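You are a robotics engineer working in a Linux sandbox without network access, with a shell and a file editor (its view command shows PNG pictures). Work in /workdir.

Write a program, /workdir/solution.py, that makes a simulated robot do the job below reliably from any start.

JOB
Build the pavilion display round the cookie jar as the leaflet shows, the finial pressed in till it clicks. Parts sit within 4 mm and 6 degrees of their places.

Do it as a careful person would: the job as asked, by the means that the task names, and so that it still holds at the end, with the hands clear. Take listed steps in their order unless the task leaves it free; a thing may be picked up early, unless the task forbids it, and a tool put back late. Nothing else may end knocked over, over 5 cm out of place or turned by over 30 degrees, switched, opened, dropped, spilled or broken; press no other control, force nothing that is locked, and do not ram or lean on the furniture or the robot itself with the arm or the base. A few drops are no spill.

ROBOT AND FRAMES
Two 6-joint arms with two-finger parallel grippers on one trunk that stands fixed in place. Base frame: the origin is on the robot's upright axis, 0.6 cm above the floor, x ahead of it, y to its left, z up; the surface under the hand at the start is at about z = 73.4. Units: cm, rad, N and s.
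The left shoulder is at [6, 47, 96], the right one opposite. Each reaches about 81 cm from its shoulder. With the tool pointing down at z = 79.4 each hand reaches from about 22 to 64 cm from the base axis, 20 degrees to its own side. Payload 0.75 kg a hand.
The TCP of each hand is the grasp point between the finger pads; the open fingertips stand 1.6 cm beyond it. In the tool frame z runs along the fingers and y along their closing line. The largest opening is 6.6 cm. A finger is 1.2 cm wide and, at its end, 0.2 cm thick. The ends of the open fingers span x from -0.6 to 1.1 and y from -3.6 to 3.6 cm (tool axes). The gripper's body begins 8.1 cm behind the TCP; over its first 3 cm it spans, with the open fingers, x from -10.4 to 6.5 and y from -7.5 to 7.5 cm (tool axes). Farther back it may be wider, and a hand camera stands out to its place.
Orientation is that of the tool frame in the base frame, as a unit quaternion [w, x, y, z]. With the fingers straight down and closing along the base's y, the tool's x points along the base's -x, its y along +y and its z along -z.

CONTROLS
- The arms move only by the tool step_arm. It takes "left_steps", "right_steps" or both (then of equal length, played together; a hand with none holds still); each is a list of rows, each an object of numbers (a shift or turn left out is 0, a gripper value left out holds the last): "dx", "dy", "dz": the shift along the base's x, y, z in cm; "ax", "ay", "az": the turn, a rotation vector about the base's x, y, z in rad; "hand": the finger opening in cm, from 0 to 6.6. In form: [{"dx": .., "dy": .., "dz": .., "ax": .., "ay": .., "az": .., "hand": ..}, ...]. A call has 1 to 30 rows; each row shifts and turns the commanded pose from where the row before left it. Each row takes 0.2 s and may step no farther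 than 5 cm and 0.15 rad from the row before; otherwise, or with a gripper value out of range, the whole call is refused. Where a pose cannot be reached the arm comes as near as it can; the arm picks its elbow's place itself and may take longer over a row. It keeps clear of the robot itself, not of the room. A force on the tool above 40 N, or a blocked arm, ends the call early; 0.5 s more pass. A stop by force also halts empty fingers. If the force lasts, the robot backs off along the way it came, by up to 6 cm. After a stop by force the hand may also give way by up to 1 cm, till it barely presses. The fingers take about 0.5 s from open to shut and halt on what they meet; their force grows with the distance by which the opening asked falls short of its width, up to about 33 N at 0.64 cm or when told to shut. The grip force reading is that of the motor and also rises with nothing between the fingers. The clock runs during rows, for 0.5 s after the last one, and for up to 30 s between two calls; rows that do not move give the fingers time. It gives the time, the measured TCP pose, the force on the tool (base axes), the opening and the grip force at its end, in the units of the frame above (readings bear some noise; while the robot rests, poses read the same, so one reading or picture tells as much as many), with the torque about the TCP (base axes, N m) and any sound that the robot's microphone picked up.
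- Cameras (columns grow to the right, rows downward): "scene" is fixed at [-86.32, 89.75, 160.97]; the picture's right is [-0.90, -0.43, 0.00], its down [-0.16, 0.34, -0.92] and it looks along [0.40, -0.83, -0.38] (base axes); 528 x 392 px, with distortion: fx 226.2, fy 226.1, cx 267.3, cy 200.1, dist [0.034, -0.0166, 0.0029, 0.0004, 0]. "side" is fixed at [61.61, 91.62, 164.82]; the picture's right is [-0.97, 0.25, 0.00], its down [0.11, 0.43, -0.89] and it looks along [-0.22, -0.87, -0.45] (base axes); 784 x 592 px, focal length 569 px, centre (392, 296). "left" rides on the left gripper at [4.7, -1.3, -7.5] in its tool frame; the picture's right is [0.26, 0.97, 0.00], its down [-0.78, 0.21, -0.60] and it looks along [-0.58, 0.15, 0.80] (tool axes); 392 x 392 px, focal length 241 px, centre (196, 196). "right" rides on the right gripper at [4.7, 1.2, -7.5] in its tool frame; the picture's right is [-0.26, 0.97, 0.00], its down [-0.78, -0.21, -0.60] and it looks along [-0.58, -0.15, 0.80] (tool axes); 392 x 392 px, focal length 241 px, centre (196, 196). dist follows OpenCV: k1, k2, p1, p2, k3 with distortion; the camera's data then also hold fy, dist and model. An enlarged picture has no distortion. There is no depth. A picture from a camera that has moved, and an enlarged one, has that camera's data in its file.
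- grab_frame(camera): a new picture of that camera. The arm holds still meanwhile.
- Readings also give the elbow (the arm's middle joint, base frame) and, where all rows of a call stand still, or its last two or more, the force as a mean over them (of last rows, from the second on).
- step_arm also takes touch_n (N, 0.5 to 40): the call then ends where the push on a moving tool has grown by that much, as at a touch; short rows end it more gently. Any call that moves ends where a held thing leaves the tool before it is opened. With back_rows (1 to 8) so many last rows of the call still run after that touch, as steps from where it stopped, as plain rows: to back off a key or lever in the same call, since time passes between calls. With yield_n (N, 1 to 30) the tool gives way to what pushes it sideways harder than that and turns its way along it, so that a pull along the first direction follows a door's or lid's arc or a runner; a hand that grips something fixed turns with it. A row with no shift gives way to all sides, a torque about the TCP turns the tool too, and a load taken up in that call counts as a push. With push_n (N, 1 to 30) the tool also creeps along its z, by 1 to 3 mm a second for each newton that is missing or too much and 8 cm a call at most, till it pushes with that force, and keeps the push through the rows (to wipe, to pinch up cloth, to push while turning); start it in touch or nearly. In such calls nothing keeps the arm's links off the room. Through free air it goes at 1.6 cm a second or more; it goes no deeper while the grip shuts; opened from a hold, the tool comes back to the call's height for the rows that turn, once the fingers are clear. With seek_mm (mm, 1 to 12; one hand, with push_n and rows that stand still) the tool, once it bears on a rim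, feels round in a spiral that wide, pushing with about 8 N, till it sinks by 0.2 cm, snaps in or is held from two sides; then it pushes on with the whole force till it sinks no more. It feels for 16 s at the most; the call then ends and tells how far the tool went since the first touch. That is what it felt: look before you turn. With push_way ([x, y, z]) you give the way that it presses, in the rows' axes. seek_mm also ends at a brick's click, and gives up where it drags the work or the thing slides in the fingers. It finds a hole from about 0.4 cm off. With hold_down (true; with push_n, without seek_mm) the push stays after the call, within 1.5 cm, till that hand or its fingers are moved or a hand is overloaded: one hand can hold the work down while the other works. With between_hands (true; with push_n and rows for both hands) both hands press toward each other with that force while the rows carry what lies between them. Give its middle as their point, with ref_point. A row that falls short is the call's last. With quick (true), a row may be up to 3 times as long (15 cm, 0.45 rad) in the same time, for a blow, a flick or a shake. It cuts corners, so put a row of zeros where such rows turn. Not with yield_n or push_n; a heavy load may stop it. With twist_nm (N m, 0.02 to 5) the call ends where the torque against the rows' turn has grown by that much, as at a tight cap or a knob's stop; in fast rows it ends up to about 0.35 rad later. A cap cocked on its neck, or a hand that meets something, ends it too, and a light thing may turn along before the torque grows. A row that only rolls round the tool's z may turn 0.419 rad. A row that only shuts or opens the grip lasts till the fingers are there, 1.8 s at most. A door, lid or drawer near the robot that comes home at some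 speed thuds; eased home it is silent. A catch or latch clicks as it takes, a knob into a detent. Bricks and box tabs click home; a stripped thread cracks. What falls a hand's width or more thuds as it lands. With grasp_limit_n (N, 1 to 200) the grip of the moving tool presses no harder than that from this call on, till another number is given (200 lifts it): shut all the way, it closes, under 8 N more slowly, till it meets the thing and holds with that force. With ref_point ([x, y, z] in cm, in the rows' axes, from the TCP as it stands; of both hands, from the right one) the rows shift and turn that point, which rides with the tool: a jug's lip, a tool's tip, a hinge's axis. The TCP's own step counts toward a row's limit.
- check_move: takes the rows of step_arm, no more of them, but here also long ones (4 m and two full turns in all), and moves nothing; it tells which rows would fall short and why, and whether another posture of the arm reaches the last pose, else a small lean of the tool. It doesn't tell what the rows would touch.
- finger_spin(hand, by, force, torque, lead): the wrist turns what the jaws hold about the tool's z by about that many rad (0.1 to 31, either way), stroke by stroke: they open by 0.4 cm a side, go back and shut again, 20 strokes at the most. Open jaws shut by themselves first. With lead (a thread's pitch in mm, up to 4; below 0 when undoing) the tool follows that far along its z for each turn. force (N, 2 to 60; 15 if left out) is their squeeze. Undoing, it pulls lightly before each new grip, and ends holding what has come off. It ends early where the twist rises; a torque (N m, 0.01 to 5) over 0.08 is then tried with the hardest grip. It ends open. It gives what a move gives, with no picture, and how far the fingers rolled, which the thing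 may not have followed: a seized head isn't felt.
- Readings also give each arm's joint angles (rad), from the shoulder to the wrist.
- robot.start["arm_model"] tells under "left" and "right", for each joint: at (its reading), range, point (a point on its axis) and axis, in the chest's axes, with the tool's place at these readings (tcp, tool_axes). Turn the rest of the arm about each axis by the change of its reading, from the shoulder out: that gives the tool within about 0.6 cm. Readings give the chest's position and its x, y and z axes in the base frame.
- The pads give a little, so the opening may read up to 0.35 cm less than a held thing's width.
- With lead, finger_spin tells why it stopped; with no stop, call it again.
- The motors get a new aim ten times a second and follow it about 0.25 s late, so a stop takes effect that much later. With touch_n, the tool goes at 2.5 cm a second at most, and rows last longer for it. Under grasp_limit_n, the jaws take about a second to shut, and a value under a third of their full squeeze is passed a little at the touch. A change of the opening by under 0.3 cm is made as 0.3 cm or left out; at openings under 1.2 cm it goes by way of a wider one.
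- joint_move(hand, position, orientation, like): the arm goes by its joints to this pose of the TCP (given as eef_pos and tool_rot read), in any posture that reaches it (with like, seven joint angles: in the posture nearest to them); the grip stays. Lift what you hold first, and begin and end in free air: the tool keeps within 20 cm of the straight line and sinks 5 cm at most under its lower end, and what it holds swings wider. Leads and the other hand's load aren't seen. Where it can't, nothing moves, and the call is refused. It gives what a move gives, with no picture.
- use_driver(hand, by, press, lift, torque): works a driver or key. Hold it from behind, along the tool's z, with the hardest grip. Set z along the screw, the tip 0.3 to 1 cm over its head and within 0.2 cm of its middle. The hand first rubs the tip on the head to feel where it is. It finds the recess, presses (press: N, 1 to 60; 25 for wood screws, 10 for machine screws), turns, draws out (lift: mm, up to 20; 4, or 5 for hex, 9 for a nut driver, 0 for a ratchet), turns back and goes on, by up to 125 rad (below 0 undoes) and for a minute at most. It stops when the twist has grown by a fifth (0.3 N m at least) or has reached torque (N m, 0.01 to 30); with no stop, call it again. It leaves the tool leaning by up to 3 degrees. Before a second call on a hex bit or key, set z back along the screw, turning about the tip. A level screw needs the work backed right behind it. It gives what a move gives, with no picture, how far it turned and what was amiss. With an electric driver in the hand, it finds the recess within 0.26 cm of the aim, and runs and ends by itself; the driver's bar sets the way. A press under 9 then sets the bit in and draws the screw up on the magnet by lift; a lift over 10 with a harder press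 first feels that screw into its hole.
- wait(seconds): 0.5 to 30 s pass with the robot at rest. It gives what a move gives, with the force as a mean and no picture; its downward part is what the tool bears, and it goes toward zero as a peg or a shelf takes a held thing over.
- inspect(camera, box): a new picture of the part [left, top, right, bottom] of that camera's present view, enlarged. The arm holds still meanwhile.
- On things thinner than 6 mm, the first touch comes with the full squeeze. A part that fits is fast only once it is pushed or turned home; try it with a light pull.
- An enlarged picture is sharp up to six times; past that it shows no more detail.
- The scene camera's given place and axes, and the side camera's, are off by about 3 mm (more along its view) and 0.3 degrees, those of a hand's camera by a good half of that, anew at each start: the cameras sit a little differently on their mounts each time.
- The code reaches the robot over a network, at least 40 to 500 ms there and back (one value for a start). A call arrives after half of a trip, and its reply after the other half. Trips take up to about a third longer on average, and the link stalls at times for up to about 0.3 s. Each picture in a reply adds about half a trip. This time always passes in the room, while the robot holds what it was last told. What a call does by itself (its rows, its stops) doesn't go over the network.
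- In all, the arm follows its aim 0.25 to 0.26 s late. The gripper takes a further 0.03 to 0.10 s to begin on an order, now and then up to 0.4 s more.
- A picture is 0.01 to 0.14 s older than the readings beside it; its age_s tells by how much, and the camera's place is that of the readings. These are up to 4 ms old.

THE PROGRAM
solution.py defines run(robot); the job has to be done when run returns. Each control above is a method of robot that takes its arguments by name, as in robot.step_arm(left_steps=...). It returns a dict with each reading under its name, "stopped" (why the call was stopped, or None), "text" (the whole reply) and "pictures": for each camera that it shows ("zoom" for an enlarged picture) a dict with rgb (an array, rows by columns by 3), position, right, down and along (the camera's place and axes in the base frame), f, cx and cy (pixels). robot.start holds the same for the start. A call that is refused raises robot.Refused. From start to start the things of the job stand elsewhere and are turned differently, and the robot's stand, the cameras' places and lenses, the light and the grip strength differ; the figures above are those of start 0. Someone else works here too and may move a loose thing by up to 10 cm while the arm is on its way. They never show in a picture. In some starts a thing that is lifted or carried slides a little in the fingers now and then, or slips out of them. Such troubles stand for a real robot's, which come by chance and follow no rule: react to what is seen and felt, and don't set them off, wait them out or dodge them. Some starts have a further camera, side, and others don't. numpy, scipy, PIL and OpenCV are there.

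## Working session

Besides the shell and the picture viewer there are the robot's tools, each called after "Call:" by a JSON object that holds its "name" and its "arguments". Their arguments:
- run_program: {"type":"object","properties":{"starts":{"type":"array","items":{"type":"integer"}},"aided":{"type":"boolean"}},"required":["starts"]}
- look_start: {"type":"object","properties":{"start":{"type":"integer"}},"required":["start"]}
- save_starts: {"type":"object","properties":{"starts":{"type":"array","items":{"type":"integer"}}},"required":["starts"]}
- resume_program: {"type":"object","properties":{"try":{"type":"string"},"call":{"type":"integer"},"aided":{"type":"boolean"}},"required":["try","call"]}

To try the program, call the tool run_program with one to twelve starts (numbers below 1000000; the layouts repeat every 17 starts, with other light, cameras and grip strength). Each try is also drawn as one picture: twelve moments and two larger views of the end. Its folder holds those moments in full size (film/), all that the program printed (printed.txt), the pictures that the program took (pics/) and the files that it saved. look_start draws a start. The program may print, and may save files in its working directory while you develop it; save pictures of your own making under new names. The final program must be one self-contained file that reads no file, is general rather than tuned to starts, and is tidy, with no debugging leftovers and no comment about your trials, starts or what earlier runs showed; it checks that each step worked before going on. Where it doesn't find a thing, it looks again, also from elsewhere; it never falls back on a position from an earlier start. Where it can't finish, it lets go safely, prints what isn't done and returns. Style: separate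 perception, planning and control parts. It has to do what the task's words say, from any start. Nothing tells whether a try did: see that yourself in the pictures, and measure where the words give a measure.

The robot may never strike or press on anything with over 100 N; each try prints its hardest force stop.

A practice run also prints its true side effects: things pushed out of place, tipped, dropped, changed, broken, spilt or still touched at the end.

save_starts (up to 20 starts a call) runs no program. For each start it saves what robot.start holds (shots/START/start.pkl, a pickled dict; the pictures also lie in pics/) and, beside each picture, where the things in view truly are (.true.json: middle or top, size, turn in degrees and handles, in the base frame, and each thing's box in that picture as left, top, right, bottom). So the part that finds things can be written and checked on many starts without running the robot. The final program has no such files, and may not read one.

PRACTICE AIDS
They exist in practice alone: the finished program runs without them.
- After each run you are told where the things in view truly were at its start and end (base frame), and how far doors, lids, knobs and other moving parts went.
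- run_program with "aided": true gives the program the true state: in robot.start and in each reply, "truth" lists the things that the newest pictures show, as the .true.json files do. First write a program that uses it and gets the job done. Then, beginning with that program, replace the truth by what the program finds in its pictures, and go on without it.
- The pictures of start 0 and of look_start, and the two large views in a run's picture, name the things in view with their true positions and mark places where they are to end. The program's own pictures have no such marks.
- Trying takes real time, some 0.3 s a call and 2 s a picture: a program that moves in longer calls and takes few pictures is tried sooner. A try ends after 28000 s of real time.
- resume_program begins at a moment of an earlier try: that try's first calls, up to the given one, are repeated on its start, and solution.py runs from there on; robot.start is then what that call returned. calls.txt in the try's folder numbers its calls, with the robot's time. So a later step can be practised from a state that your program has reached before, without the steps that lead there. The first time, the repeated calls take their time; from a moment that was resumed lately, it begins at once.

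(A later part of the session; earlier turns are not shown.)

```bash
cd /workdir; cat src/40_vision.py; cat src/30_fit.py
```

```text
# =============================================================================
# Perception: finding and following the things with the hands' cameras
# =============================================================================

TABLE_HEIGHT = 74.0


def tool_pose(reply, name):
    return pose(reply[name + "_eef_pos"], Rotation.from_quat(np.roll(reply[name + "_tool_rot"], -1)).as_matrix())


def camera_pose(data):
    u, _, v = np.linalg.svd(np.c_[data["right"], data["down"], data["along"]])
    return pose(data["position"], u @ v)


def new_world(start):
    hands = [Hand(name, np.add(start["arm_model"][name]["point"][1], start["chest position"]).round(1),
                  inverse(tool_pose(start, name)) @ camera_pose(start["pictures"][name]))
             for name in ("left", "right")]
    return World(hands, TABLE_HEIGHT)


def some(rows, count):
    return rows[np.random.default_rng(0).permutation(len(rows))[:count]]


def share_shown(picture, shape, T, others):
    points = apply(T, some(shape.skin, 150))
    points = points[picture.contains(picture.project(points), 5)]
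    return (~hidden_by(others, points - 0.6 * unit(points), EYE, 0.05)).sum() / 150


def brink(world, pictures):
    """Points at the table's level that are neither amid the known things nor shown to be bare table."""
    points = grid(np.arange(10, 84, 2), np.arange(-84, 58, 2), [world.level])
    votes = np.zeros(len(points))
    for picture in pictures:
        hand = picture.hand
        camera = forward(hand.shoulder, picture.readings + hand.offsets) @ hand.camera.local
        pixels = picture.project(apply(inverse(camera), points))
        bodies = world.things() + finger_bodies(camera @ inverse(hand.camera.local), WIDEST)
        shown = picture.contains(pixels, 2) & ~hidden_by(bodies, points, camera[:3, 3], 0.15)
        votes += shown * (likeness(picture.sample(pixels[None], 1)[0], "table") - 0.6)
    feet = np.vstack([part.skin for part in world.riders(world.table)])
    edges = ConvexHull(feet[feet[:, 2] < world.level + 1, :2]).equations
    return points[(votes <= 0) & (points[:, :2] @ edges[:, :2].T + edges[:, 2] > 1).any(1)]


class Spotter:
    """Guesses from colours where a thing lies on the table, outside the known bodies."""

    CELL, UNSEEN, FARTHEST = 4, 0.45, 62

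    def __init__(self, picture, kind, shape, level, bodies):
        self.picture, self.kind, self.shape, self.level = picture, kind, shape, level
        self.camera = picture.hand.camera.world
        columns, rows = picture.size // self.CELL
        cells = (grid(range(rows), range(columns))[:, ::-1] + 0.5) * self.CELL
        covered = hidden_by(bodies, 200 * picture.rays(cells), EYE, 0.1).reshape(rows, columns)
        covered = cv2.resize(covered.astype(np.uint8), tuple(picture.size), interpolation=cv2.INTER_NEAREST)
        rgb = cv2.GaussianBlur(picture.rgb, (0, 0), 0.8)
        self.maps = {material: np.pad(np.where(covered, self.UNSEEN, cv2.blur(likeness(rgb, material), (3, 3))),
                                      1, constant_values=self.UNSEEN)
                     for material in set(shape.materials) - {""}}

    def guesses(self):
        """Lists of poses, each list about one spot, the likeliest first."""
        spots = []
        for _, T in sorted((guess for rest in self.kind.rests for guess in self._lying_as(rest)), key=lambda g: -g[0]):
            middle = apply(T, self.shape.middle)
            if not any(norm(middle - spot) < 0.5 * self.shape.radius for spot, _ in spots):
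                spots.append((middle, []))
            min(spots, key=lambda spot: norm(middle - spot[0]))[1].extend(self._lookalikes(T))
        return [poses for _, poses in spots[:3]]

    def _lookalikes(self, T):
        """A pose, also turned end for end about the shape's top, if that is off its middle, and about its middle."""
        corners, middle, poses = apply(T, self.shape.corners), apply(T, self.shape.middle), [T]
        top = corners[corners[:, 2] > corners[:, 2].max() - 0.2].mean(0)
        for pivot in [top, middle] if norm((top - middle)[:2]) > 1 else [middle]:
            poses += [pose(pivot, rot_z(np.pi)) @ shifted(each, -pivot) for each in poses]
        return poses

    def _lying_as(self, rest):
        """Yields the best few scores and poses for one way of lying."""
        shape, rng = self.shape, np.random.default_rng(0)
        shown = ~shape.hides(shape.skin, apply(inverse(rest), 300 * UP), -0.02) & (shape.materials != "")
        shown = some(np.flatnonzero(shown), 80)
        points, materials = apply(rest, shape.skin[shown]), shape.materials[shown]
        colour = max(sorted(set(materials)), key=list(materials).count)
        anchor = points[materials == colour].mean(0)
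        points = 0.95 * (points - anchor)
        seeds = some(np.argwhere(self.maps[colour] > 0.6)[:, ::-1] - 1, 2000)
        rays = self.picture.rays(seeds) @ self.camera[:3, :3].T
        rays *= (self.level + anchor[2] - self.camera[2, 3]) / np.minimum(rays[:, 2:], -1e-3)
        places = self.camera[:3, 3] + rays[norm(rays) < self.FARTHEST + shape.radius / 2][:300]
        tries = np.c_[np.repeat(places, 36, 0), np.tile(around(36), len(places))]
        if self.kind is LEAFLET:
            tries = tries[np.sin(heading(tries - self.camera[:, 3]) - tries[:, 3]) > 0.88]
        scores = self._score(tries, points, materials)
        for _ in range(3):
            if scores.max(initial=0) < 0.5:
                return
            best = tries[np.argmax(scores)]
            for reach in (0.12, 0.06, 0.03, 0.02):
                near = best + reach * rng.standard_normal((200, 4)) * (shape.radius, shape.radius, 0, 1)
                worth = self._score(near, points, materials)
                best = near[np.argsort(-worth)[:8]].mean(0)
            scores[norm((tries - best)[:, :2]) < 0.6 * shape.radius] = 0
            if worth.max() > 0.53:
                yield worth.max(), pose(best[:3], rot_z(best[3])) @ shifted(rest, -anchor)

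    def _score(self, tries, points, materials):
        spots = points @ rot_z(-tries[:, 3]) + tries[:, None, :3]
        pixels = self.picture.project(apply(inverse(self.camera), spots))
        u, v = np.moveaxis(np.clip(np.rint(pixels) + 1, 0, self.picture.size + 1).astype(int), -1, 0)
        return sum(self.maps[m][v[:, materials == m], u[:, materials == m]].sum(1) for m in set(materials)) / len(points)


class Vision:
    """Takes pictures, and brings the world up to date with them."""

    SEARCH = spread(0.04, 0.004)
    NUDGED = spread((0.8, 0.8, 0), (0, 0, 0.1))
    SLID = spread((0.6, 0.06, 0.6), (0.012, 0.12, 0.012))
    UNSETTLED = spread(0.2, 0.03)

    def __init__(self, robot, world):
        self.robot, self.world = robot, world
        self.samples = {hand: [] for hand in world.hands}
        self.gains, self.mounted = {}, set()

    def shoot(self, hand):
        data = self.robot.grab_frame(camera=hand.name)["pictures"][hand.name]
        if len(self.samples[hand]) < 6:
            self.samples[hand].append(data["rgb"][::4, ::4].reshape(-1, 3))
            self.gains[hand] = balance(np.vstack(self.samples[hand]))
        self.world.loosen(hand.tool, World.READING_ERROR)
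        return Picture(data, hand, self.gains[hand])

    def zoom(self, hand, points, border):
        """An enlarged picture of these points and a border round them, or a plain one if they fill the view."""
        whole = Picture(self.robot.start["pictures"][hand.name], hand, 1)
        pixels = np.clip(whole.project(apply(inverse(hand.camera.world), points)), 0, whole.size)
        border *= whole.f / norm(points.mean(0) - hand.camera.world[:3, 3])
        side = max(np.ptp(pixels, axis=0).max() + 2 * border, whole.size[0] / 5)
        if side > 0.8 * whole.size.min():
            return self.shoot(hand)
        corner = np.clip((pixels.min(0) + pixels.max(0) - side) / 2, 0, whole.size - side).astype(int)
        reply = self.robot.inspect(camera=hand.name, box=np.r_[corner, corner + int(side)].tolist())
        self.world.loosen(hand.tool, World.READING_ERROR)
        return Picture(reply["pictures"]["zoom"], hand, self.gains[hand])

    def bodies(self, picture, skip=()):
        """The known things and the arms, in the frame of a picture's camera."""
        world, back = self.world, inverse(picture.hand.camera.world)
        bodies = world.things(skip) + picture.hand.bodies()[4:] + world.other(picture.hand).bodies()
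        return [(shape, back @ T) for shape, T in bodies]

    def find_fingers(self, picture):
        """Learns from the fingers' outline how the camera sits on its mount."""
        hand = picture.hand
        start, _, cov = self.world.seen_from(hand.tool, hand.camera)
        fingers = Shape(finger(-1, hand.opening) + finger(1, hand.opening), spacing=5)
        fit = Fit(picture, fingers, start, cov + self.SEARCH, [])
        if fit.support > 0.75:
            self.world.learn(hand.tool, hand.camera, fit)
            self.mounted.add(hand)

    def track(self, part, picture):
        """Fits a part near where it is believed to be: True if there, False if gone, None if unclear."""
        world, camera = self.world, picture.hand.camera
        start, J, cov = world.seen_from(part, camera)
        shape, others = world.shape_of(part), self.bodies(picture, [part, *world.riders(part)])
        shown = share_shown(picture, shape, start, others)
        if not shown:
            return None
        fit = Fit(picture, shape, start, 2 * cov + self.SEARCH, others)
        if fit.sought >= 20 and not isinstance(part.parent, Part):
            own, slack = J[:, world.rows[part]], self.NUDGED if part.parent is world.table else self.SLID
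            wider = Fit(picture, shape, start, cov + self.SEARCH + own @ slack @ own.T, others)
            if wider.support > 0.8 and wider.sought > 0.7 * fit.sought and wider.strength > 1.2 * fit.strength:
                world.loosen(part, slack)
                fit = wider
        if part.kind in TOLD_BY_HOLES and part.parent is world.table and fit.holes < -3:
            return False
        if fit.support >= 0.6:
            world.learn(part, camera, fit)
            return True
        return False if fit.support < 0.45 and fit.sought >= 20 and shown > 0.6 else None

    def watch(self, load, base, pictures):
        """Follows a held part, if any, and a base with all in its seats, if any; gives those that were seen."""
        things = []
        if base:
            self.world.loosen(base, self.NUDGED / 100)
            things += [base, *(part for part in self.world.riders(base) if part.seat is not None)]
        if load:
            self.world.loosen(load, self.SLID / 16)
            things.append(load)
        return {thing for picture in pictures for thing in things if self.track(thing, picture)}

    def spot(self, part, picture):
        """Looks for a lost part in the seats near its hint, then on the table; tells whether it was found."""
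        world, shape, others = self.world, self.world.shape_of(part), self.bodies(picture)
        for base, seat in world.empty_seats(part.kind):
            if part.hint is not None and norm(apply(base.world @ seat, shape.middle) - part.hint) < 8:
                world.put(part, base, base.world @ seat, self.UNSETTLED)
                start, _, cov = world.seen_from(part, picture.hand.camera)
                fit = Fit(picture, shape, start, cov + self.SEARCH, others)
                if fit.support > 0.85 and fit.sought > 30:
                    world.learn(part, picture.hand.camera, fit)
                    return True
        for guesses in Spotter(picture, part.kind, shape, world.level, others).guesses():
            if shape.radius > 3 and self._best_fit(part, guesses, picture, others).support < 0.55:
                continue
            closeup = self.zoom(picture.hand, np.vstack([apply(T, shape.corners) for T in guesses]), 2)
            fit = self._best_fit(part, guesses, closeup, others)
            if fit.support > 0.72:
                if self._beyond_doubt(part.kind, fit, share_shown(closeup, shape, fit.pose, others)):
                    world.learn(part, picture.hand.camera, fit)
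                    return True
                world.lose(part)
        part.parent = None
        return False

    @staticmethod
    def _beyond_doubt(kind, fit, shown):
        """Whether a good fit takes in enough of a thing to tell how it lies."""
        if kind in TOLD_BY_HOLES:
            return fit.holes > 2 and fit.support > 0.8 and shown > 0.45
        if kind is JAR:
            return fit.support > 0.88 and shown > 0.85
        return shown > {LEAFLET: 0.3, FINIAL: 0.6}.get(kind, 0.85)

    def _best_fit(self, part, guesses, picture, others):
        """Puts a part at the guess that fits best, and gives that fit."""
        world, shape, fits = self.world, self.world.shape_of(part), []
        for T in guesses:
            world.put_on_table(part, T, 10, 0.1)
            start, _, cov = world.seen_from(part, picture.hand.camera)
            ray = unit(start[:3, 3])
            sideways = block_diag(np.eye(3) - np.outer(ray, ray), np.zeros((3, 3))) / (0.2 + 0.05 * shape.radius) ** 2
            fits.append(Fit(picture, shape, start, inverse(inverse(cov) + sideways) + self.SEARCH, others))
        fit, T = max(zip(fits, guesses), key=lambda pair: pair[0].merit)
        world.put_on_table(part, T, 10, 1)
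        return fit

    def review(self, picture):
        """Checks every thing that the picture should show, and looks for lost ones; gives those that it shows."""
        if picture.hand not in self.mounted:
            self.find_fingers(picture)
        seen = set()
        for part in self.world.parts:
            there = self.track(part, picture) if part.known else None
            if there:
                seen.add(part)
            elif there is False and part.parent is self.world.table:
                self.world.lose(part)
        for part in self.world.parts:
            if part.parent is None and self.spot(part, picture):
                seen.add(part)
        return seen


# =============================================================================
# Perception: fitting outlines to the edges in a picture, in the camera's frame
# =============================================================================

TABLE_RGB = np.array([200.0, 180.0, 160.0])
# Middle and spread of each material's (log red/green, log green/blue), once balanced on the table.
CHROMA = {"table": ((0.11, 0.12), (0.04, 0.045)),
          "wood": ((0.38, 0.42), (0.12, 0.15)),
          "pale": ((0.14, 0.34), (0.07, 0.1)),
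          "tile": ((0.66, 0.24), (0.17, 0.12)),
          "ridge": ((0.66, 0.2), (0.19, 0.14)),
          "red": ((0.95, 0.02), (0.28, 0.10)),
          "teal": ((-0.80, 0.02), (0.35, 0.10)),
          "gold": ((0.28, 1.10), (0.18, 0.42)),
          "paper": ((0.0, -0.01), (0.04, 0.05))}
DARK = ("dark", "hole")
EYE = np.zeros(3)


def chroma(rgb):
    logs = np.log(rgb + 4.0)
    return logs[..., :2] - logs[..., 1:]


def likeness(rgb, material):
    """From 0 to 1, how well balanced colours match a material."""
    if material in DARK:
        return 1 / (1 + (rgb.max(-1) / 105) ** 6)
    middle, width = CHROMA[material]
    match = 1 / (1 + ((((chroma(rgb) - middle) / width) ** 2).sum(-1) / 3.5) ** 3)
    return match * (rgb.min(-1) > 170) if material == "paper" else match


def balance(pixels):
    """The gains that give the table, the commonest pale surface among the pixels, its usual colour."""
    pixels = pixels[pixels.sum(1) > 250].astype(float)
    tints, middle = chroma(pixels), 1.3 * chroma(TABLE_RGB)
    for radius in (0.1, 0.07, 0.05, 0.05):
        table = norm(tints - middle) <= max(radius, np.percentile(norm(tints - middle), 10))
        middle = np.median(tints[table], 0)
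    return TABLE_RGB / np.median(pixels[table], 0)


class Picture:
    """A colour-balanced picture from a hand's camera. Its frame is (right, down, along)."""

    def __init__(self, data, hand, gain):
        self.rgb = (data["rgb"] * gain).astype(np.float32)
        self.hand, self.readings, self.f = hand, hand.readings, data["f"]
        self.centre = np.array([data["cx"], data["cy"]]) - 0.5
        self.size = np.array(self.rgb.shape[1::-1])

    def project(self, points):
        return self.f * points[..., :2] / np.maximum(points[..., 2:], 1e-3) + self.centre

    def rays(self, pixels):
        return np.c_[(pixels - self.centre) / self.f, np.ones(len(pixels))]

    def contains(self, pixels, margin=0):
        return ((pixels >= margin) & (pixels <= self.size - 1 - margin)).all(-1)

    def sample(self, pixels, blur):
        pixels = np.clip(pixels, -10, 2000).astype(np.float32)
        return cv2.remap(cv2.GaussianBlur(self.rgb, (0, 0), blur), pixels[..., 0], pixels[..., 1],
                         cv2.INTER_CUBIC, borderMode=cv2.BORDER_REPLICATE).clip(0)


class Scan:
    """Short lines across a shape's expected outline, and the edges found on them."""

    HALF, PEAKS = 32, 4

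    def __init__(self, picture, shape, T, others):
        self.picture = picture
        spacing = max(6 * norm(apply(T, shape.middle)) / picture.f, shape.radius / 40)
        spacing = min(spacing, shape.radius / 7)
        points, tangents, normals, materials, runs = shape.outline(inverse(T)[:3, 3], spacing)
        points, tangents, normals = apply(T, points), tangents @ T[:3, :3].T, normals @ T[:3, :3].T
        keep = picture.contains(picture.project(points), 5) & (points[:, 2] > 2)
        keep[keep] = ~hidden_by(others, points[keep] - 0.25 * unit(points[keep]), EYE, 0.03)
        for material in set(materials[keep]):
            rows = keep & (materials == material)
            keep[rows] = ~hidden_by(others + [(shape, T)], 4 * points[rows], EYE, -0.01, material)
        self.points, self.materials, self.runs = points[keep], materials[keep], runs[keep]
        self.pixels, self.scale = picture.project(self.points), picture.f / self.points[:, 2]
        across = np.cross(tangents[keep], self.points)
        across *= (np.sign((across * normals[keep]).sum(1)) / (norm(across[:, :2]) + 1e-9))[:, None]
        self.normals = across[:, :2]
        self.jacobian = np.c_[across, np.cross(self.points - T[:3, 3], across)] * self.scale[:, None]

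    def measure(self, cov):
        """Scores edges along each line, as far out as the covariance lets the outline lie."""
        self.sigma = np.sqrt(((self.jacobian @ cov) * self.jacobian).sum(1))
        self.step = float(np.clip(2.6 * np.percentile(self.sigma, 80) / (self.HALF - 5), 0.8, 6))
        offsets = np.arange(-self.HALF, self.HALF + 1) * self.step
        lines = self.pixels[:, None] + offsets[:, None] * self.normals[:, None]
        along = self.normals[:, None, ::-1] * (-1.6, 1.6)
        rgb = self.picture.sample(np.concatenate([lines - along, lines, lines + along]), 0.35 + 0.35 * self.step)
        rgb = rgb.reshape(3, *lines.shape[:2], 3).mean(0)
        slope = norm(np.roll(rgb, -1, 1) - np.roll(rgb, 1, 1))
        inner = (np.roll(rgb, 2, 1) + np.roll(rgb, 3, 1)) / 2
        outer = (np.roll(rgb, -2, 1) + np.roll(rgb, -3, 1)) / 2
        brighter = np.log((outer.sum(-1) + 30) / (inner.sum(-1) + 30))
        contrast = np.hypot(norm(chroma(outer) - chroma(inner)) / 0.12, brighter / 0.3)
        match = np.empty_like(slope)
        for material in set(self.materials):
            rows = self.materials == material
            inside, outside = likeness(inner[rows], material), likeness(outer[rows], material)
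            if material in DARK:
                outside = np.clip(1.15 - brighter[rows] / 0.4, 0, 1.15)
            match[rows] = inside * (1 - 0.8 * outside)
        before, after = np.roll(slope, 1, 1), np.roll(slope, -1, 1)
        sharp = slope / cv2.dilate(slope + 1e-6, np.ones((1, 7), np.uint8))
        score = match * contrast ** 2 / (1 + contrast ** 2) * sharp ** 2
        score *= (slope >= before) & (slope > after) & self.picture.contains(lines, 2)
        score[:, :4] = score[:, -4:] = 0
        self.profile = score.astype(np.float32)
        exact = offsets + self.step * (after - before) / np.maximum(2 * (2 * slope - before - after), 1e-6)
        best = np.argsort(-score, 1)[:, :self.PEAKS]
        self.scores = np.take_along_axis(score, best, 1)
        self.offsets = np.take_along_axis(exact, best, 1) * (self.scores > 0)
        self.noise = np.hypot(0.7 * self.step, 0.025 * self.scale)
        bias = np.hypot(0.2 * self.step, 0.01 * self.scale)
        self.variance = self.noise ** 2 / 4 + np.bincount(self.runs)[self.runs] * bias ** 2

    def nearness(self, twists, width):
        """For each twist of the shape, how well each line's edges agree with it."""
        moved = (twists @ self.jacobian.T)[..., None]
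        return self.scores * np.exp(-0.5 * ((self.offsets - moved) / width[:, None]) ** 2)


class Fit:
    """Moves a shape, within a prior covariance, till its outline lies on the picture's edges.

    It gives the pose, and what the picture alone says about a twist from it, as an information matrix
    and a pull. sought: the number of outline points looked for. support: the share of them that was
    found. strength: how clear their edges are. holes: the evidence for the shape's holes, or, from near, against.
    """

    CLUTTER, FEWEST = 0.06, 12

    def __init__(self, picture, shape, start, cov, others):
        self.shape, self.pose = shape, start
        self.prior, self.moved = np.linalg.inv(cov), np.zeros(6)
        for starts in (30, 10, 4, 1, 1):
            self.scan = Scan(picture, shape, self.pose, others)
            self.sought = len(self.scan.points)
            if self.sought < self.FEWEST:
                self.support = self.strength = self.holes = 0.0
                return
            self.scan.measure(cov)
            change = self._solve(cov, starts)
            self.pose = twisted(self.pose, change)
            self.moved = twist_to(start, self.pose)
            if np.abs(self.scan.jacobian @ change).max() < 2.5 and self.scan.step < 1:
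                break
            cov = 9 * np.linalg.inv(self.information + 9 * self.prior) + 0.02 * cov
        self.pull = self.prior @ self.moved

    @property
    def merit(self):
        """Ranks rival fits of one thing. Holes count most, as they tell which way round it lies."""
        return (self.support - 0.6) * self.sought + 3 * self.holes if self.support else -np.inf

    def _solve(self, cov, starts):
        scan, J = self.scan, self.scan.jacobian
        x = np.vstack([np.zeros(6), self._guesses(cov, starts - 1)])
        for slack in (0.3, 0.2, 0.13, 0.08, 0.05, 0.03, 0.01, 0, 0, 0):
            width = np.hypot(scan.noise, slack * scan.sigma)
            near = scan.nearness(x, width)
            near /= self.CLUTTER + near.sum(-1, keepdims=True)
            near /= (scan.variance + width ** 2 - scan.noise ** 2)[:, None]
            information = (J.T * near.sum(-1)[:, None]) @ J
            pull = (near * scan.offsets).sum(-1) @ J - self.prior @ self.moved
            x = np.linalg.solve(information + self.prior, pull[..., None])[..., 0]
        near = scan.nearness(x, scan.noise).sum(-1)
        evidence = np.log1p(near / self.CLUTTER)
        best = np.argmax(evidence.sum(1) - self._cost(x))
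        self.hits = np.minimum(near[best] / (2 * self.CLUTTER), 1)
        self.support, self.strength = self.hits.mean(), evidence[best].mean()
        self.holes = (self.hits - np.clip((scan.scale - 6) / 16, 0, 0.5))[scan.materials == "hole"].sum()
        self.information = information[best]
        return x[best]

    def _guesses(self, cov, count):
        """The most promising of many random twists."""
        scan = self.scan
        draws = np.random.default_rng(0).standard_normal((60 * count, 6))
        draws = draws * np.linspace(0.3, 1.3, len(draws))[:, None] @ np.linalg.cholesky(cov).T
        width = 2 * int(np.clip(np.median(scan.sigma) / scan.step / 4, 1, 3)) + 1
        wide = np.log1p(cv2.dilate(scan.profile, np.ones((1, width), np.uint8)) / self.CLUTTER)
        columns = np.clip(np.rint(draws @ scan.jacobian.T / scan.step) + Scan.HALF, 0, 2 * Scan.HALF)
        worth = cv2.blur(wide, (width, 1))[np.arange(len(wide)), columns.astype(int)].sum(1)
        return draws[np.argsort(self._cost(draws) - worth)[:count]]

    def _cost(self, changes):
        total = changes + self.moved
        return 1.5 * ((total @ self.prior) * total).sum(1)
```

```bash
cd /workdir; cat dev/log.py dev/s1.py dev/ed.py dev/skim.sh dev/seg.sh; cat dev/t23.py
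```

```text
import pickle,time,traceback,os,zlib,base64
np.set_printoptions(precision=2,suppress=True,linewidth=200)
class D:
    n=0;t=0;cap=5500;out=None;truth=[];fits=[];pics={};snaps={};stop=None;B=None;verbose=False;setbacks=0;maxset=8;t0=time.time();state=None;recs=[]
def L(*a): print(f'[{D.n}]',*a,file=D.out,flush=True)
class Halt(BaseException): pass
def nm(p): return 'table' if not isinstance(p,Part) else p.kind.name.replace('post holder','holder').replace('cookie ','').split()[0][:6]+(str(D.B.world.of_kind(p.kind).index(p)) if len(D.B.world.of_kind(p.kind))>1 else '')
def snap():
    w=D.B.world;fr=list(w.rows);H=D.B.handler
    return dict(cov=w.cov.copy(),frames=[{k:(('F',fr.index(v)) if isinstance(v,Frame) else v) for k,v in f.__dict__.items() if k!='kind'} for f in fr],
      arms=[{k:v for k,v in a.__dict__.items() if k not in('robot','world','hand')} for a in H.arms.values()],gains=[H.vision.gains.get(h) for h in w.hands],brink=w.brink)
def restore(B,s):
    w=B.world;fr=list(w.rows);w.cov=s['cov'].copy();w.brink=s.get("brink",np.zeros((1,3)));B.handler.vision.mounted=set(w.hands)
    for f,d in zip(fr,s['frames']): f.__dict__.update({k:(fr[v[1]] if isinstance(v,tuple) and len(v)==2 and isinstance(v[0],str) else v) for k,v in d.items()})
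    for a,d in zip(B.handler.arms.values(),s['arms']): a.__dict__.update(d)
    for h,g in zip(w.hands,s['gains']):
        if g is not None: B.handler.vision.gains[h]=g;B.handler.vision.samples[h]=[0]*9
class Tap:
    def __init__(s,r): s.r=r;s.start=r.start;s.Refused=r.Refused
    def __getattr__(s,k):
        def f(**kw):
            D.n+=1
            if time.time()-D.t0>D.cap: raise Halt
            try: r=getattr(s.r,k)(**kw)
            except s.Refused as e: L('REFUSED',k,e);raise
            D.t=r.get('time_s',D.t)
            if k in('grab_frame','inspect'): D.truth=r.get('truth') or [];D.data=list(r['pictures'].values())[0]
            ex=[l for l in r['text'].splitlines() if any(x in l.lower() for x in('sound','reach','stop','click','thud','heard'))]
            if ex or r['stopped']: L('!!',k,r['stopped'],ex)
            return r
        return f
def flush_pics():
    for n,(pic,fits) in D.pics.items():
        s=2 if pic.size[0]<500 else 1
        im=cv2.resize(pic.rgb.clip(0,255).astype(np.uint8)[...,::-1],None,fx=s,fy=s,interpolation=cv2.INTER_CUBIC)
        for f in fits:
            if f.sought>=f.FEWEST:
                for p,k in zip(f.scan.pixels,f.hits): cv2.circle(im,tuple(np.rint(((p+.5)*s-.5)*8).astype(int).tolist()),12,(0,255,0) if k>.5 else (255,0,255),-1,cv2.LINE_AA,3)
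        cv2.imwrite(f'f{n:04d}.jpg',cv2.resize(im,(640,640),interpolation=cv2.INTER_AREA),[1,80])
    D.pics={}
def wrap(c,name,before=None,after=None):
    o=getattr(c,name)
    def f(s,*a,**k):
        b=before(s,*a,**k) if before else None
        r=o(s,*a,**k)
        if after: after(s,r,b,*a,**k)
        return r
    setattr(c,name,f)
def _pic(s,r,b,data,hand,gain):
    if np.ndim(gain):
        if len(D.pics)>8: keep=dict(list(D.pics.items())[-3:]);flush_pics();D.pics=keep
        s.n=D.n;s.truth=D.truth;D.pics[D.n]=(s,[]);D.snaps[D.n]=dict(snap(),hand=hand.name,cam={k:data[k] for k in('f','cx','cy')},truth=D.truth)
wrap(Picture,'__init__',after=_pic)
wrap(Fit,'__init__',after=lambda s,*a:D.fits.append(s))
def tru(p,pic):
    c=[t for t in pic.truth if t['name'].replace('pavilion ','')==p.kind.name]
    if not c: return ''
    t=min(c,key=lambda t:norm(t['centre']-p.middle));e=p.middle-t['centre']
    return f"({e[0]:.1f},{e[1]:.1f},{e[2]:.1f})"
def _tr(s,r,b,p,pic):
    F=[f for f in D.fits if f.sought>=Fit.FEWEST]
    if F:
        f=max(F,key=lambda f:f.support);D.pics.get(pic.n,(0,[]))[1].append(f);d=twist_to(b,inverse(pic.hand.camera.world)@p.world)
        D.recs.append(f"{'' if D.last==pic.n else f'#{pic.n}{pic.hand.name[0]} '}{nm(p)}{'=' if r else '?' if r is None else '!'}{f.support*100:.0f}{'w'*(len(F)>1)}"+(f"/{norm(d[:3]):.2f}{tru(p,pic)}" if r and (norm(d[:3])>.15 or p.parent in[h.tool for h in s.world.hands]) else ''));D.last=pic.n
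D.last=0
wrap(Vision,'track',lambda s,p,pic:(D.fits.clear(),inverse(pic.hand.camera.world)@p.world)[1],_tr)
def _sp(s,r,b,p,pic):
    F=[f for f in D.fits if f.sought>=Fit.FEWEST]
    if F:
        f=max([f for f in F if f.scan.picture is F[-1].scan.picture],key=lambda f:f.merit);D.pics.get(f.scan.picture.n,(0,[]))[1].append(f)
        D.recs.append(f"#{pic.n}{'SPOT' if r else 'nospot'}:{nm(p)}{f.support*100:.0f}/{f.sought}"+(tru(p,pic) if r else ''))
wrap(Vision,'spot',lambda *a:D.fits.clear(),_sp)
def _fl(*a,**k):
    if D.recs: L('  see',' '.join(D.recs));D.recs=[];D.last=0
for _n in('review','watch'): wrap(Vision,_n,after=_fl)
def lean(T): return angle_between(T[:3,2],-UP)
def _mv(tag):
    def f(s,m,*a):
        D.snaps[D.n]={**D.snaps.get(D.n,{}),'resume':snap()}
        L(tag,nm(m.part),m.hand.name,f'cost {m.cost:.1f} lean {lean(m.part.world@m.grasp):.2f}>{lean(m.base.world@m.place@m.grasp):.2f} open {m.opening:.1f} at',m.part.middle,'to',nm(m.base),m.place[:3,3],f't={D.t:.0f} real={time.time()-D.t0:.0f} cpu={time.process_time():.0f}')
        if tag=='PICK' and D.stop and D.stop(m): raise Halt
    return f
wrap(Handler,'take',_mv('PICK'),lambda s,r,b,m:L('  held',m.hand.opening));wrap(Handler,'seat',_mv('SET'));wrap(Handler,'lay_down',_mv('LAY'));wrap(Handler,'abandon',_mv('ABANDON'))
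wrap(Arm,'anchor',lambda s:L('  anchor',s.hand.name,np.degrees(s.command-s.hand.readings)))
wrap(Handler,'insert',after=lambda s,r,b,m,w,a:r or L('  RETRY',nm(m.part)))
wrap(World,'lose',lambda s,p:(_fl(),L('  LOSE',nm(p))))
wrap(Handler,'measure',after=lambda s,r,b,m,w:L('  misfit',*misfit(s.world,m),'inhand',twist_to(pose(),m.part.local@m.grasp)))
def _lg(s,r,b,m,w):
    _fl();L('  DONE',twist_to(m.place,m.part.local))
wrap(Handler,'let_go',lambda s,m,w:L('  letgo',*misfit(s.world,m)),_lg)
wrap(Handler,'draw',lambda s,k:L('DRAW',nm(k.part),k.hand.name,k.part.middle,k.shift,f'lean {lean(k.part.world@k.tools[0]):.2f}'))
wrap(Handler,'search',lambda s,p,*a:L('SEARCH',nm(p),p.hint))
wrap(Handler,'survey',after=lambda s,*a:L('SURVEYED',f'{s.world.level:.2f}',[np.degrees(h.offsets).round(1) for h in s.world.hands],'lost',[nm(p) for p in s.world.parts if not p.known]))
wrap(Arm,'glide',lambda s,*a,**k:D.n,lambda s,r,b,T,*a,**k:L('    glide',f'{r:.2f}',D.n-b,(s.hand.tool.world-T)[:3,3],s.force))
wrap(Arm,'settle',lambda s,*a:D.n,lambda s,r,b,T,P,*a:D.n>b and L('    settle',r,D.n-b,(apply(s.hand.tool.world,P)-apply(T,P))[0]))
wrap(Arm,'press',lambda s,d:setattr(D,'press',(s,s.hand.tool.world,[])),lambda s,r,b,d:(L('  press',r,*D.press[2]),setattr(D,'press',None)))
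D.press=None
wrap(Arm,'_ramp',after=lambda s,*a:D.press and D.press[2].append(f"{(D.press[1]-s.hand.tool.world)[2,3]:.2f}:{norm(s.force[:2]):.0f},{s.force[2]:.0f},{s.hand.opening:.2f}"))
def _st(s,r,b,T):
    e=twist_to(T,s.hand.tool.world);print(f'[{D.n}]',s.hand.name[0],T[:3,3],e[:3],np.degrees(e[3:]),np.degrees(s.command-s.hand.readings),s.force,f'{np.degrees(s.droop):.3f}',file=D.steps)
wrap(Arm,'step_to',after=_st)
def _sb(s,*a):
    Exception.__init__(s,*a);_fl();L('SETBACK',*a);D.setbacks+=1
    if D.setbacks>D.maxset: raise Halt
Setback.__init__=_sb
wrap(Builder,'__init__',after=lambda s,*a:(setattr(D,'B',s),D.state and restore(s,D.state)))
_run=run
def run(robot):
    D.out=open('out.txt','w');D.steps=open('steps.txt','w');D.t0=time.time();tap=Tap(robot)
    if D.state: tap.start={**D.start,**{k:v for k,v in robot.start.items() if k!='pictures'}};Builder.take_stock=lambda s:True
    try: _run(tap)
    except Halt: L('HALT')
    except Exception: L(traceback.format_exc());print('crash')
    L('BELIEF',[(nm(p),p.middle.round(2).tolist()) for p in D.B.world.parts])
    _fl();flush_pics();L(f'END t={D.t:.0f} real={time.time()-D.t0:.0f} cpu={time.process_time():.0f}');D.out.close();D.steps.close()
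    for s in D.snaps.values():
        if 'cov' in s: s['cov']=s['cov'].astype(np.float32)
    st={k:v for k,v in tap.start.items() if k!='pictures'};st['pictures']={h:{**tap.start['pictures'][h],'rgb':tap.start['pictures'][h]['rgb']*0} for h in('left','right')}
    open('snaps.pkz','wb').write(zlib.compress(pickle.dumps(dict(start=st,snaps=D.snaps)),1))
D.maxset=8
import glob
def sub(a,b,n=1):
    hits=[f for f in glob.glob('/workdir/src/*.py') if a in open(f).read()]
    assert len(hits)==1,(len(hits),a[:70])
    s=open(hits[0]).read();assert s.count(a)==n,(s.count(a),a[:70]);open(hits[0],'w').write(s.replace(a,b))
def between(a,z,b):
    "replace from the start of a up to (not including) z"
    hits=[f for f in glob.glob('/workdir/src/*.py') if a in open(f).read()]
    assert len(hits)==1,(len(hits),a[:70])
    s=open(hits[0]).read();assert s.count(a)==1,a;i=s.index(a);j=s.index(z,i+1) if z else len(s);open(hits[0],'w').write(s[:i]+b+s[j:])
for d in $(ls -d /workdir/runs/$1_start* | sort -V); do echo "== $(basename $d) $(grep -E 'END' $d/out.txt)"; grep -E "SETBACK|SEARCH|HALT|!!|Error|RETRY|ABANDON|REFUSED" $d/out.txt | grep -v "heard: snap" | sed -E 's/ +/ /g' | cut -c1-110 | tr '\n' ';'; echo; done
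awk -v a=$2 -v b=$3 '{n=substr($1,2)+0; if(n>=a&&n<=b)print}' /workdir/runs/$1/out.txt | sed -E 's/ +/ /g; s/\[ /[/g; s/ (post|jar|long|short)[0-3]?=(9[0-9]|100|8[0-9])( |$)/ /g; s/ (post|jar|long|short)[0-3]?=(9[0-9]|100|8[0-9])( |$)/ /g' | cut -c1-${4:-220}
from syn import *
import collections
_c=lib.crowding;C=[]
def cr(room,hand,kind,place,g,w):
    r=_c(room,hand,kind,place,g,w);C.append((hand.name[0],*(place[:3,3]//9*9).astype(int).tolist(),bool(np.isinf(r))));return r
lib.crowding=cr
_f=Journey.first_move
def fm(s):
    C.clear();r=_f(s)
    if len(C)>500 or r and r.cost>14:
        print(s.part.kind.name,s.part.middle.round(),len(s.rooms),len(C),r and round(r.cost,1),collections.Counter(C).most_common(4));plot(B,sys.argv[1])
    return r
Journey.first_move=fm
s=int(sys.argv[1])
if s<100:
    class R: start=pickle.load(open(f'../shots/{s}/start.pkl','rb'))
    B=Builder(R);fillworld(B.world,s,np.random.default_rng(s))
else: B=synth(s)
B.build()
```

```bash
cd /workdir; cat dev/psim.py dev/pall.sh dev/syn.py; cat src/27_kinematics.py
```

```text
from lib import *
from contextlib import suppress
def fillworld(w,s,rng=None):
    th=things(s);w.table.local=pose(true_pose([t for t in th if 'plinth' in t['name']][0])[2,3]*UP)
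    for h in w.hands:
        if rng: h.offsets=rng.normal(0,1,6)*np.radians([1,.7,.7,3,1.5,2.5])
        w.move(h,PARKED-h.offsets)
    for t in th:
        k=kind_of(t)
        if k is POST: continue
        p=[p for p in w.of_kind(k) if not p.known][0];w.put_on_table(p,k.resting(true_pose(t),w.level),0,0)
    lf=w.of_kind(LEAFLET)[0]
    if not lf.known:
        P=np.vstack([p.skin for p in w.parts if p.known]);x=P[np.abs(P[:,1]+45)<23,0].max()
        w.put_on_table(lf,pose([x+11.5,-45,w.level],rot_z(-np.pi/2)),0,0)
    for p in w.riders(None):
        for s2 in list(range(s%17,62,17))+[170000+s%17]:
            t2=things(s2);c=[t for t in t2 if kind_of(t) is p.kind];pl=[t for t in t2 if 'plinth' in t['name']]
            for t in c if pl else []:
                T=p.kind.resting(w.plinth.world@inverse(true_pose(pl[0]))@true_pose(t),w.level)
                if not p.known and all(norm(T[:3,3]-q.world[:3,3])>4 for q in w.of_kind(p.kind) if q.known): w.put_on_table(p,T,0,0)
    b,m=pickle.load(open('brinks.pkl','rb'))[s%17];w.brink=b+(w.plinth.middle-m)
import lib;lib.brink=lambda w,p:w.brink
o=[]
def go(a,q):
    if not in_range(a.hand,q,1): raise Setback('range'+str(np.round(q-a.hand.offsets,2)))
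    a.world.move(a.hand,q-a.hand.offsets)
def follow(a,path,pace=1,**k):
    go(a,path[-1])
    if k:
        st=S[-1];p=st.part;p.parent=a.world.table;p.local=shifted(inverse(p.parent.world)@p.local,-st.shift);c=apply(st.tools[0],FINGERTIP)*[1,0,0]*(p.kind is not PLINTH)
        for j in range(20):
            r=p.world[:3,:3]@c;d=st.shift/20;rho=p.kind.high[0]**2/4;om=np.cross(r,d)/(rho+r@r)*UP;p.local=twisted(p.local,np.r_[d-np.cross(om,r),om])
def glide(a,T,*x,**k): go(a,a.hand.posture(T));return 0
def grip(a,w): a.hand.opening=w or (S[-1].width if isinstance(S[-1],Move) else 0)
Arm.press=lambda a,d:setattr(a,"clicked",True) or True
Arm.follow=follow;Arm.glide=glide;Arm.settle=glide;Arm.grip=grip;Arm.relax=lambda a:0;Arm.anchor=lambda a:setattr(a,'adrift',False)
Vision.shoot=Vision.zoom=lambda *a:1;Vision.review=Vision.watch=lambda v,*a:set(v.world.parts);Vision.track=lambda *a:True
Handler.wake=Handler.survey=Handler.search=lambda *a:0
S=[];_p=Builder.perform
def ln(T): return angle_between(T[:3,2],-UP)
def perform(b,m):
    S.append(m);k=m.part.kind
    if len(S)>6 and all(x.part is m.part for x in S[-7:]): b.setbacks=6;raise Setback('loop')
    if isinstance(m,Move): o.append(f"{k.name[:2]}:{m.hand.name[0]}{m.cost:.0f}({ln(m.part.world@m.grasp):.1f}"+(f">{ln(m.base.world@m.place@m.grasp):.1f}" if k is FINIAL else '')+f"){'' if m.base is b.world.plinth else '*'}")
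    else: o.append(f"DRAW-{k.name[:2]}:{m.hand.name[0]}{m.shift[:2].round()}")
    _p(b,m)
Builder.perform=perform
def sb(s,*a): Exception.__init__(s,*a);x='<'+a[0].upper()+'>';x in o[-3:] or o.append(x)
Setback.__init__=sb
_w=Handler.post_watcher
def pw(h,m):
    r=_w(h,m)
    if not r: o.append('NOWATCH')
    elif norm(r.camera.world[:3,3]-destination(h.world,m)[:3,3])>50: o.append('far')
    return r
Handler.post_watcher=pw
_k=Handler.park
Handler.park=lambda h,x:_k(h,x) or o.append('NOPARK')
def plot(B,name):
    w=B.world;im=np.full((330,560,3),255,np.uint8);P=lambda p:np.c_[230-p[:,1]*3.8,380-p[:,0]*3.8].astype(np.int32)
    for p in w.parts:
        if p.known: cv2.polylines(im,[cv2.convexHull(P(p.skin))],True,{LONG_BEAM:(0,0,255),SHORT_BEAM:(160,160,0),FINIAL:(0,160,255)}.get(p.kind,(90,90,90)),1+(p.parent is w.table and bool(p.kind.grips)))
    for h in w.hands:
        for r in(60,70): cv2.circle(im,tuple(P(h.shoulder[None])[0].tolist()),int(r*3.8),(255,200,200))
    g=grid(np.arange(15,100,2),np.arange(-85,60,2))
    for p in P(w.brink): cv2.circle(im,tuple(p.tolist()),0,(0,200,0))
    cv2.putText(im,str(name),(5,20),0,.7,0);cv2.imwrite(f'/tmp/p{name}.png',im)
if __name__=='__main__':
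  for s in map(int,sys.argv[1:]):
    class R: start=pickle.load(open(f'../shots/{s}/start.pkl','rb'))
    B=Builder(R);fillworld(B.world,s,np.random.default_rng(s));t0=time.time();o.clear()
    try: B.build();ok='ok'
    except Setback: ok='FAIL'
    plot(B,s);B.stand_back();print(s,ok,f'{time.time()-t0:.0f}s',' '.join(o),flush=True)
(python psim.py $(echo $@ | tr ' ' '\n' | sed -n '1~2p') > /tmp/a.txt 2>&1 & python psim.py $(echo $@ | tr ' ' '\n' | sed -n '2~2p') > /tmp/b.txt 2>&1; wait); sort -n /tmp/a.txt /tmp/b.txt | sed -E 's/ [a-z]{2}:[lr][0-3]\([0-9.]*\)( |$)/ . /g; s/ [a-z]{2}:[lr][0-3]\([0-9.]*\)( |$)/ . /g; s/\. \././g;s/\. \././g'
from psim import *
def synth(n):
    rng=np.random.default_rng(n);s=n%17
    class R: start=pickle.load(open(f'../shots/{s}/start.pkl','rb'))
    B=Builder(R);w=B.world;fillworld(w,s,rng)
    sm=[p for p in w.parts if p.kind in(LONG_BEAM,SHORT_BEAM,FINIAL)]
    for p in sm: p.parent=None
    d=np.r_[rng.uniform(-2,2),rng.uniform(-5,5),0]
    for p in w.riders(w.table): p.local=shifted(p.local,d)
    w.brink=w.brink+d
    for p in sm:
        F=footprints(w,w.things())
        while 1:
            T=pose([rng.uniform(28,70),w.holder.middle[1]+rng.uniform(-40,16),w.level],rot_z(rng.uniform(0,7)))@p.kind.rests[0]
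            if F.query(apply(T,p.kind.skin)[:,:2])[0].min()>1.0 and F.query(T[:2,3])[0]>1.5 and min(norm((T[:3,3]-h.shoulder)[:2]) for h in w.hands)<73: break
        w.put_on_table(p,T,0,0)
    return B
if __name__=='__main__':
  for n in map(int,sys.argv[1:]):
    B=synth(n);t0=time.time();o.clear()
    try: B.build();ok='ok'
    except Setback: ok='FAIL'
    plot(B,n);B.stand_back();print(n,ok,f'{time.time()-t0:.0f}s',' '.join(o),flush=True)
# =============================================================================
# Models: kinematics. Joints: waist, shoulder, elbow, forearm roll, wrist pitch, tool roll
# =============================================================================

UPPER_ARM, FOREARM, HAND_LENGTH = np.array([5.95, 0, 30.0]), 30.0, 19.98
UPPER_LENGTH, UPPER_BEND = norm(UPPER_ARM), np.arctan2(UPPER_ARM[0], UPPER_ARM[2])


def links(shoulder, q):
    """The poses of the upper arm, the forearm and the tool."""
    upper = rot_z(q[0]) @ rot_y(q[1])
    fore = upper @ rot_y(q[2])
    tool = fore @ rot_z(q[3]) @ rot_y(q[4]) @ rot_z(q[5])
    elbow = shoulder + upper @ UPPER_ARM
    return (pose(shoulder, upper @ rot_y(UPPER_BEND)), pose(elbow, fore),
            pose(elbow + FOREARM * fore[:, 2] + HAND_LENGTH * tool[:, 2], tool))


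def forward(shoulder, q):
    return links(shoulder, q)[2]


def backward(shoulder, T):
    """The joints, with the wrist pitch positive, for tool poses; NaN out of reach."""
    wrist = withdrawn(T, HAND_LENGTH)[..., :3, 3] - shoulder
    cosine = (norm(wrist) ** 2 - UPPER_LENGTH ** 2 - FOREARM ** 2) / (2 * UPPER_LENGTH * FOREARM)
    bend = np.arccos(np.where(np.abs(cosine) < 1, cosine, np.nan))
    waist, elbow = heading(wrist), bend + UPPER_BEND
    lift = (np.arctan2(norm(wrist[..., :2]), wrist[..., 2]) - UPPER_BEND
            - np.arctan2(FOREARM * np.sin(bend), UPPER_LENGTH + FOREARM * np.cos(bend)))
    M = rot_y(-lift - elbow) @ rot_z(-waist) @ T[..., :3, :3]
    return np.stack([waist, lift, elbow, heading(M[..., 2]), np.arccos(np.clip(M[..., 2, 2], -1, 1)),
                     np.arctan2(M[..., 2, 1], -M[..., 2, 0])], -1)


def joint_twists(shoulder, q, point):
    """The twist about a point that each joint makes, one to a column."""
    upper, fore, tool = links(shoulder, q)
    wrist = withdrawn(tool, HAND_LENGTH)[:3, 3]
    pivots = np.array([shoulder, shoulder, fore[:3, 3], wrist, wrist, wrist])
    axes = np.array([UP, upper[:3, 1], fore[:3, 1], fore[:3, 2], fore[:3, :3] @ rot_z(q[3]) @ Y, tool[:3, 2]])
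    return np.hstack([np.cross(axes, point - pivots), axes]).T


def finger_bodies(tool, opening):
    return [(shape, shifted(tool, side * opening / 2 * tool[:3, 1])) for side, shape in FINGERS.items()]


def arm_bodies(shoulder, q, opening):
    """The arm's pieces as (shape, pose), its camera first."""
    upper, fore, tool = links(shoulder, q)
    return [(LENS, tool), (GRIPPER, tool), (LINK, fore), (LINK, upper)] + finger_bodies(tool, opening)
```

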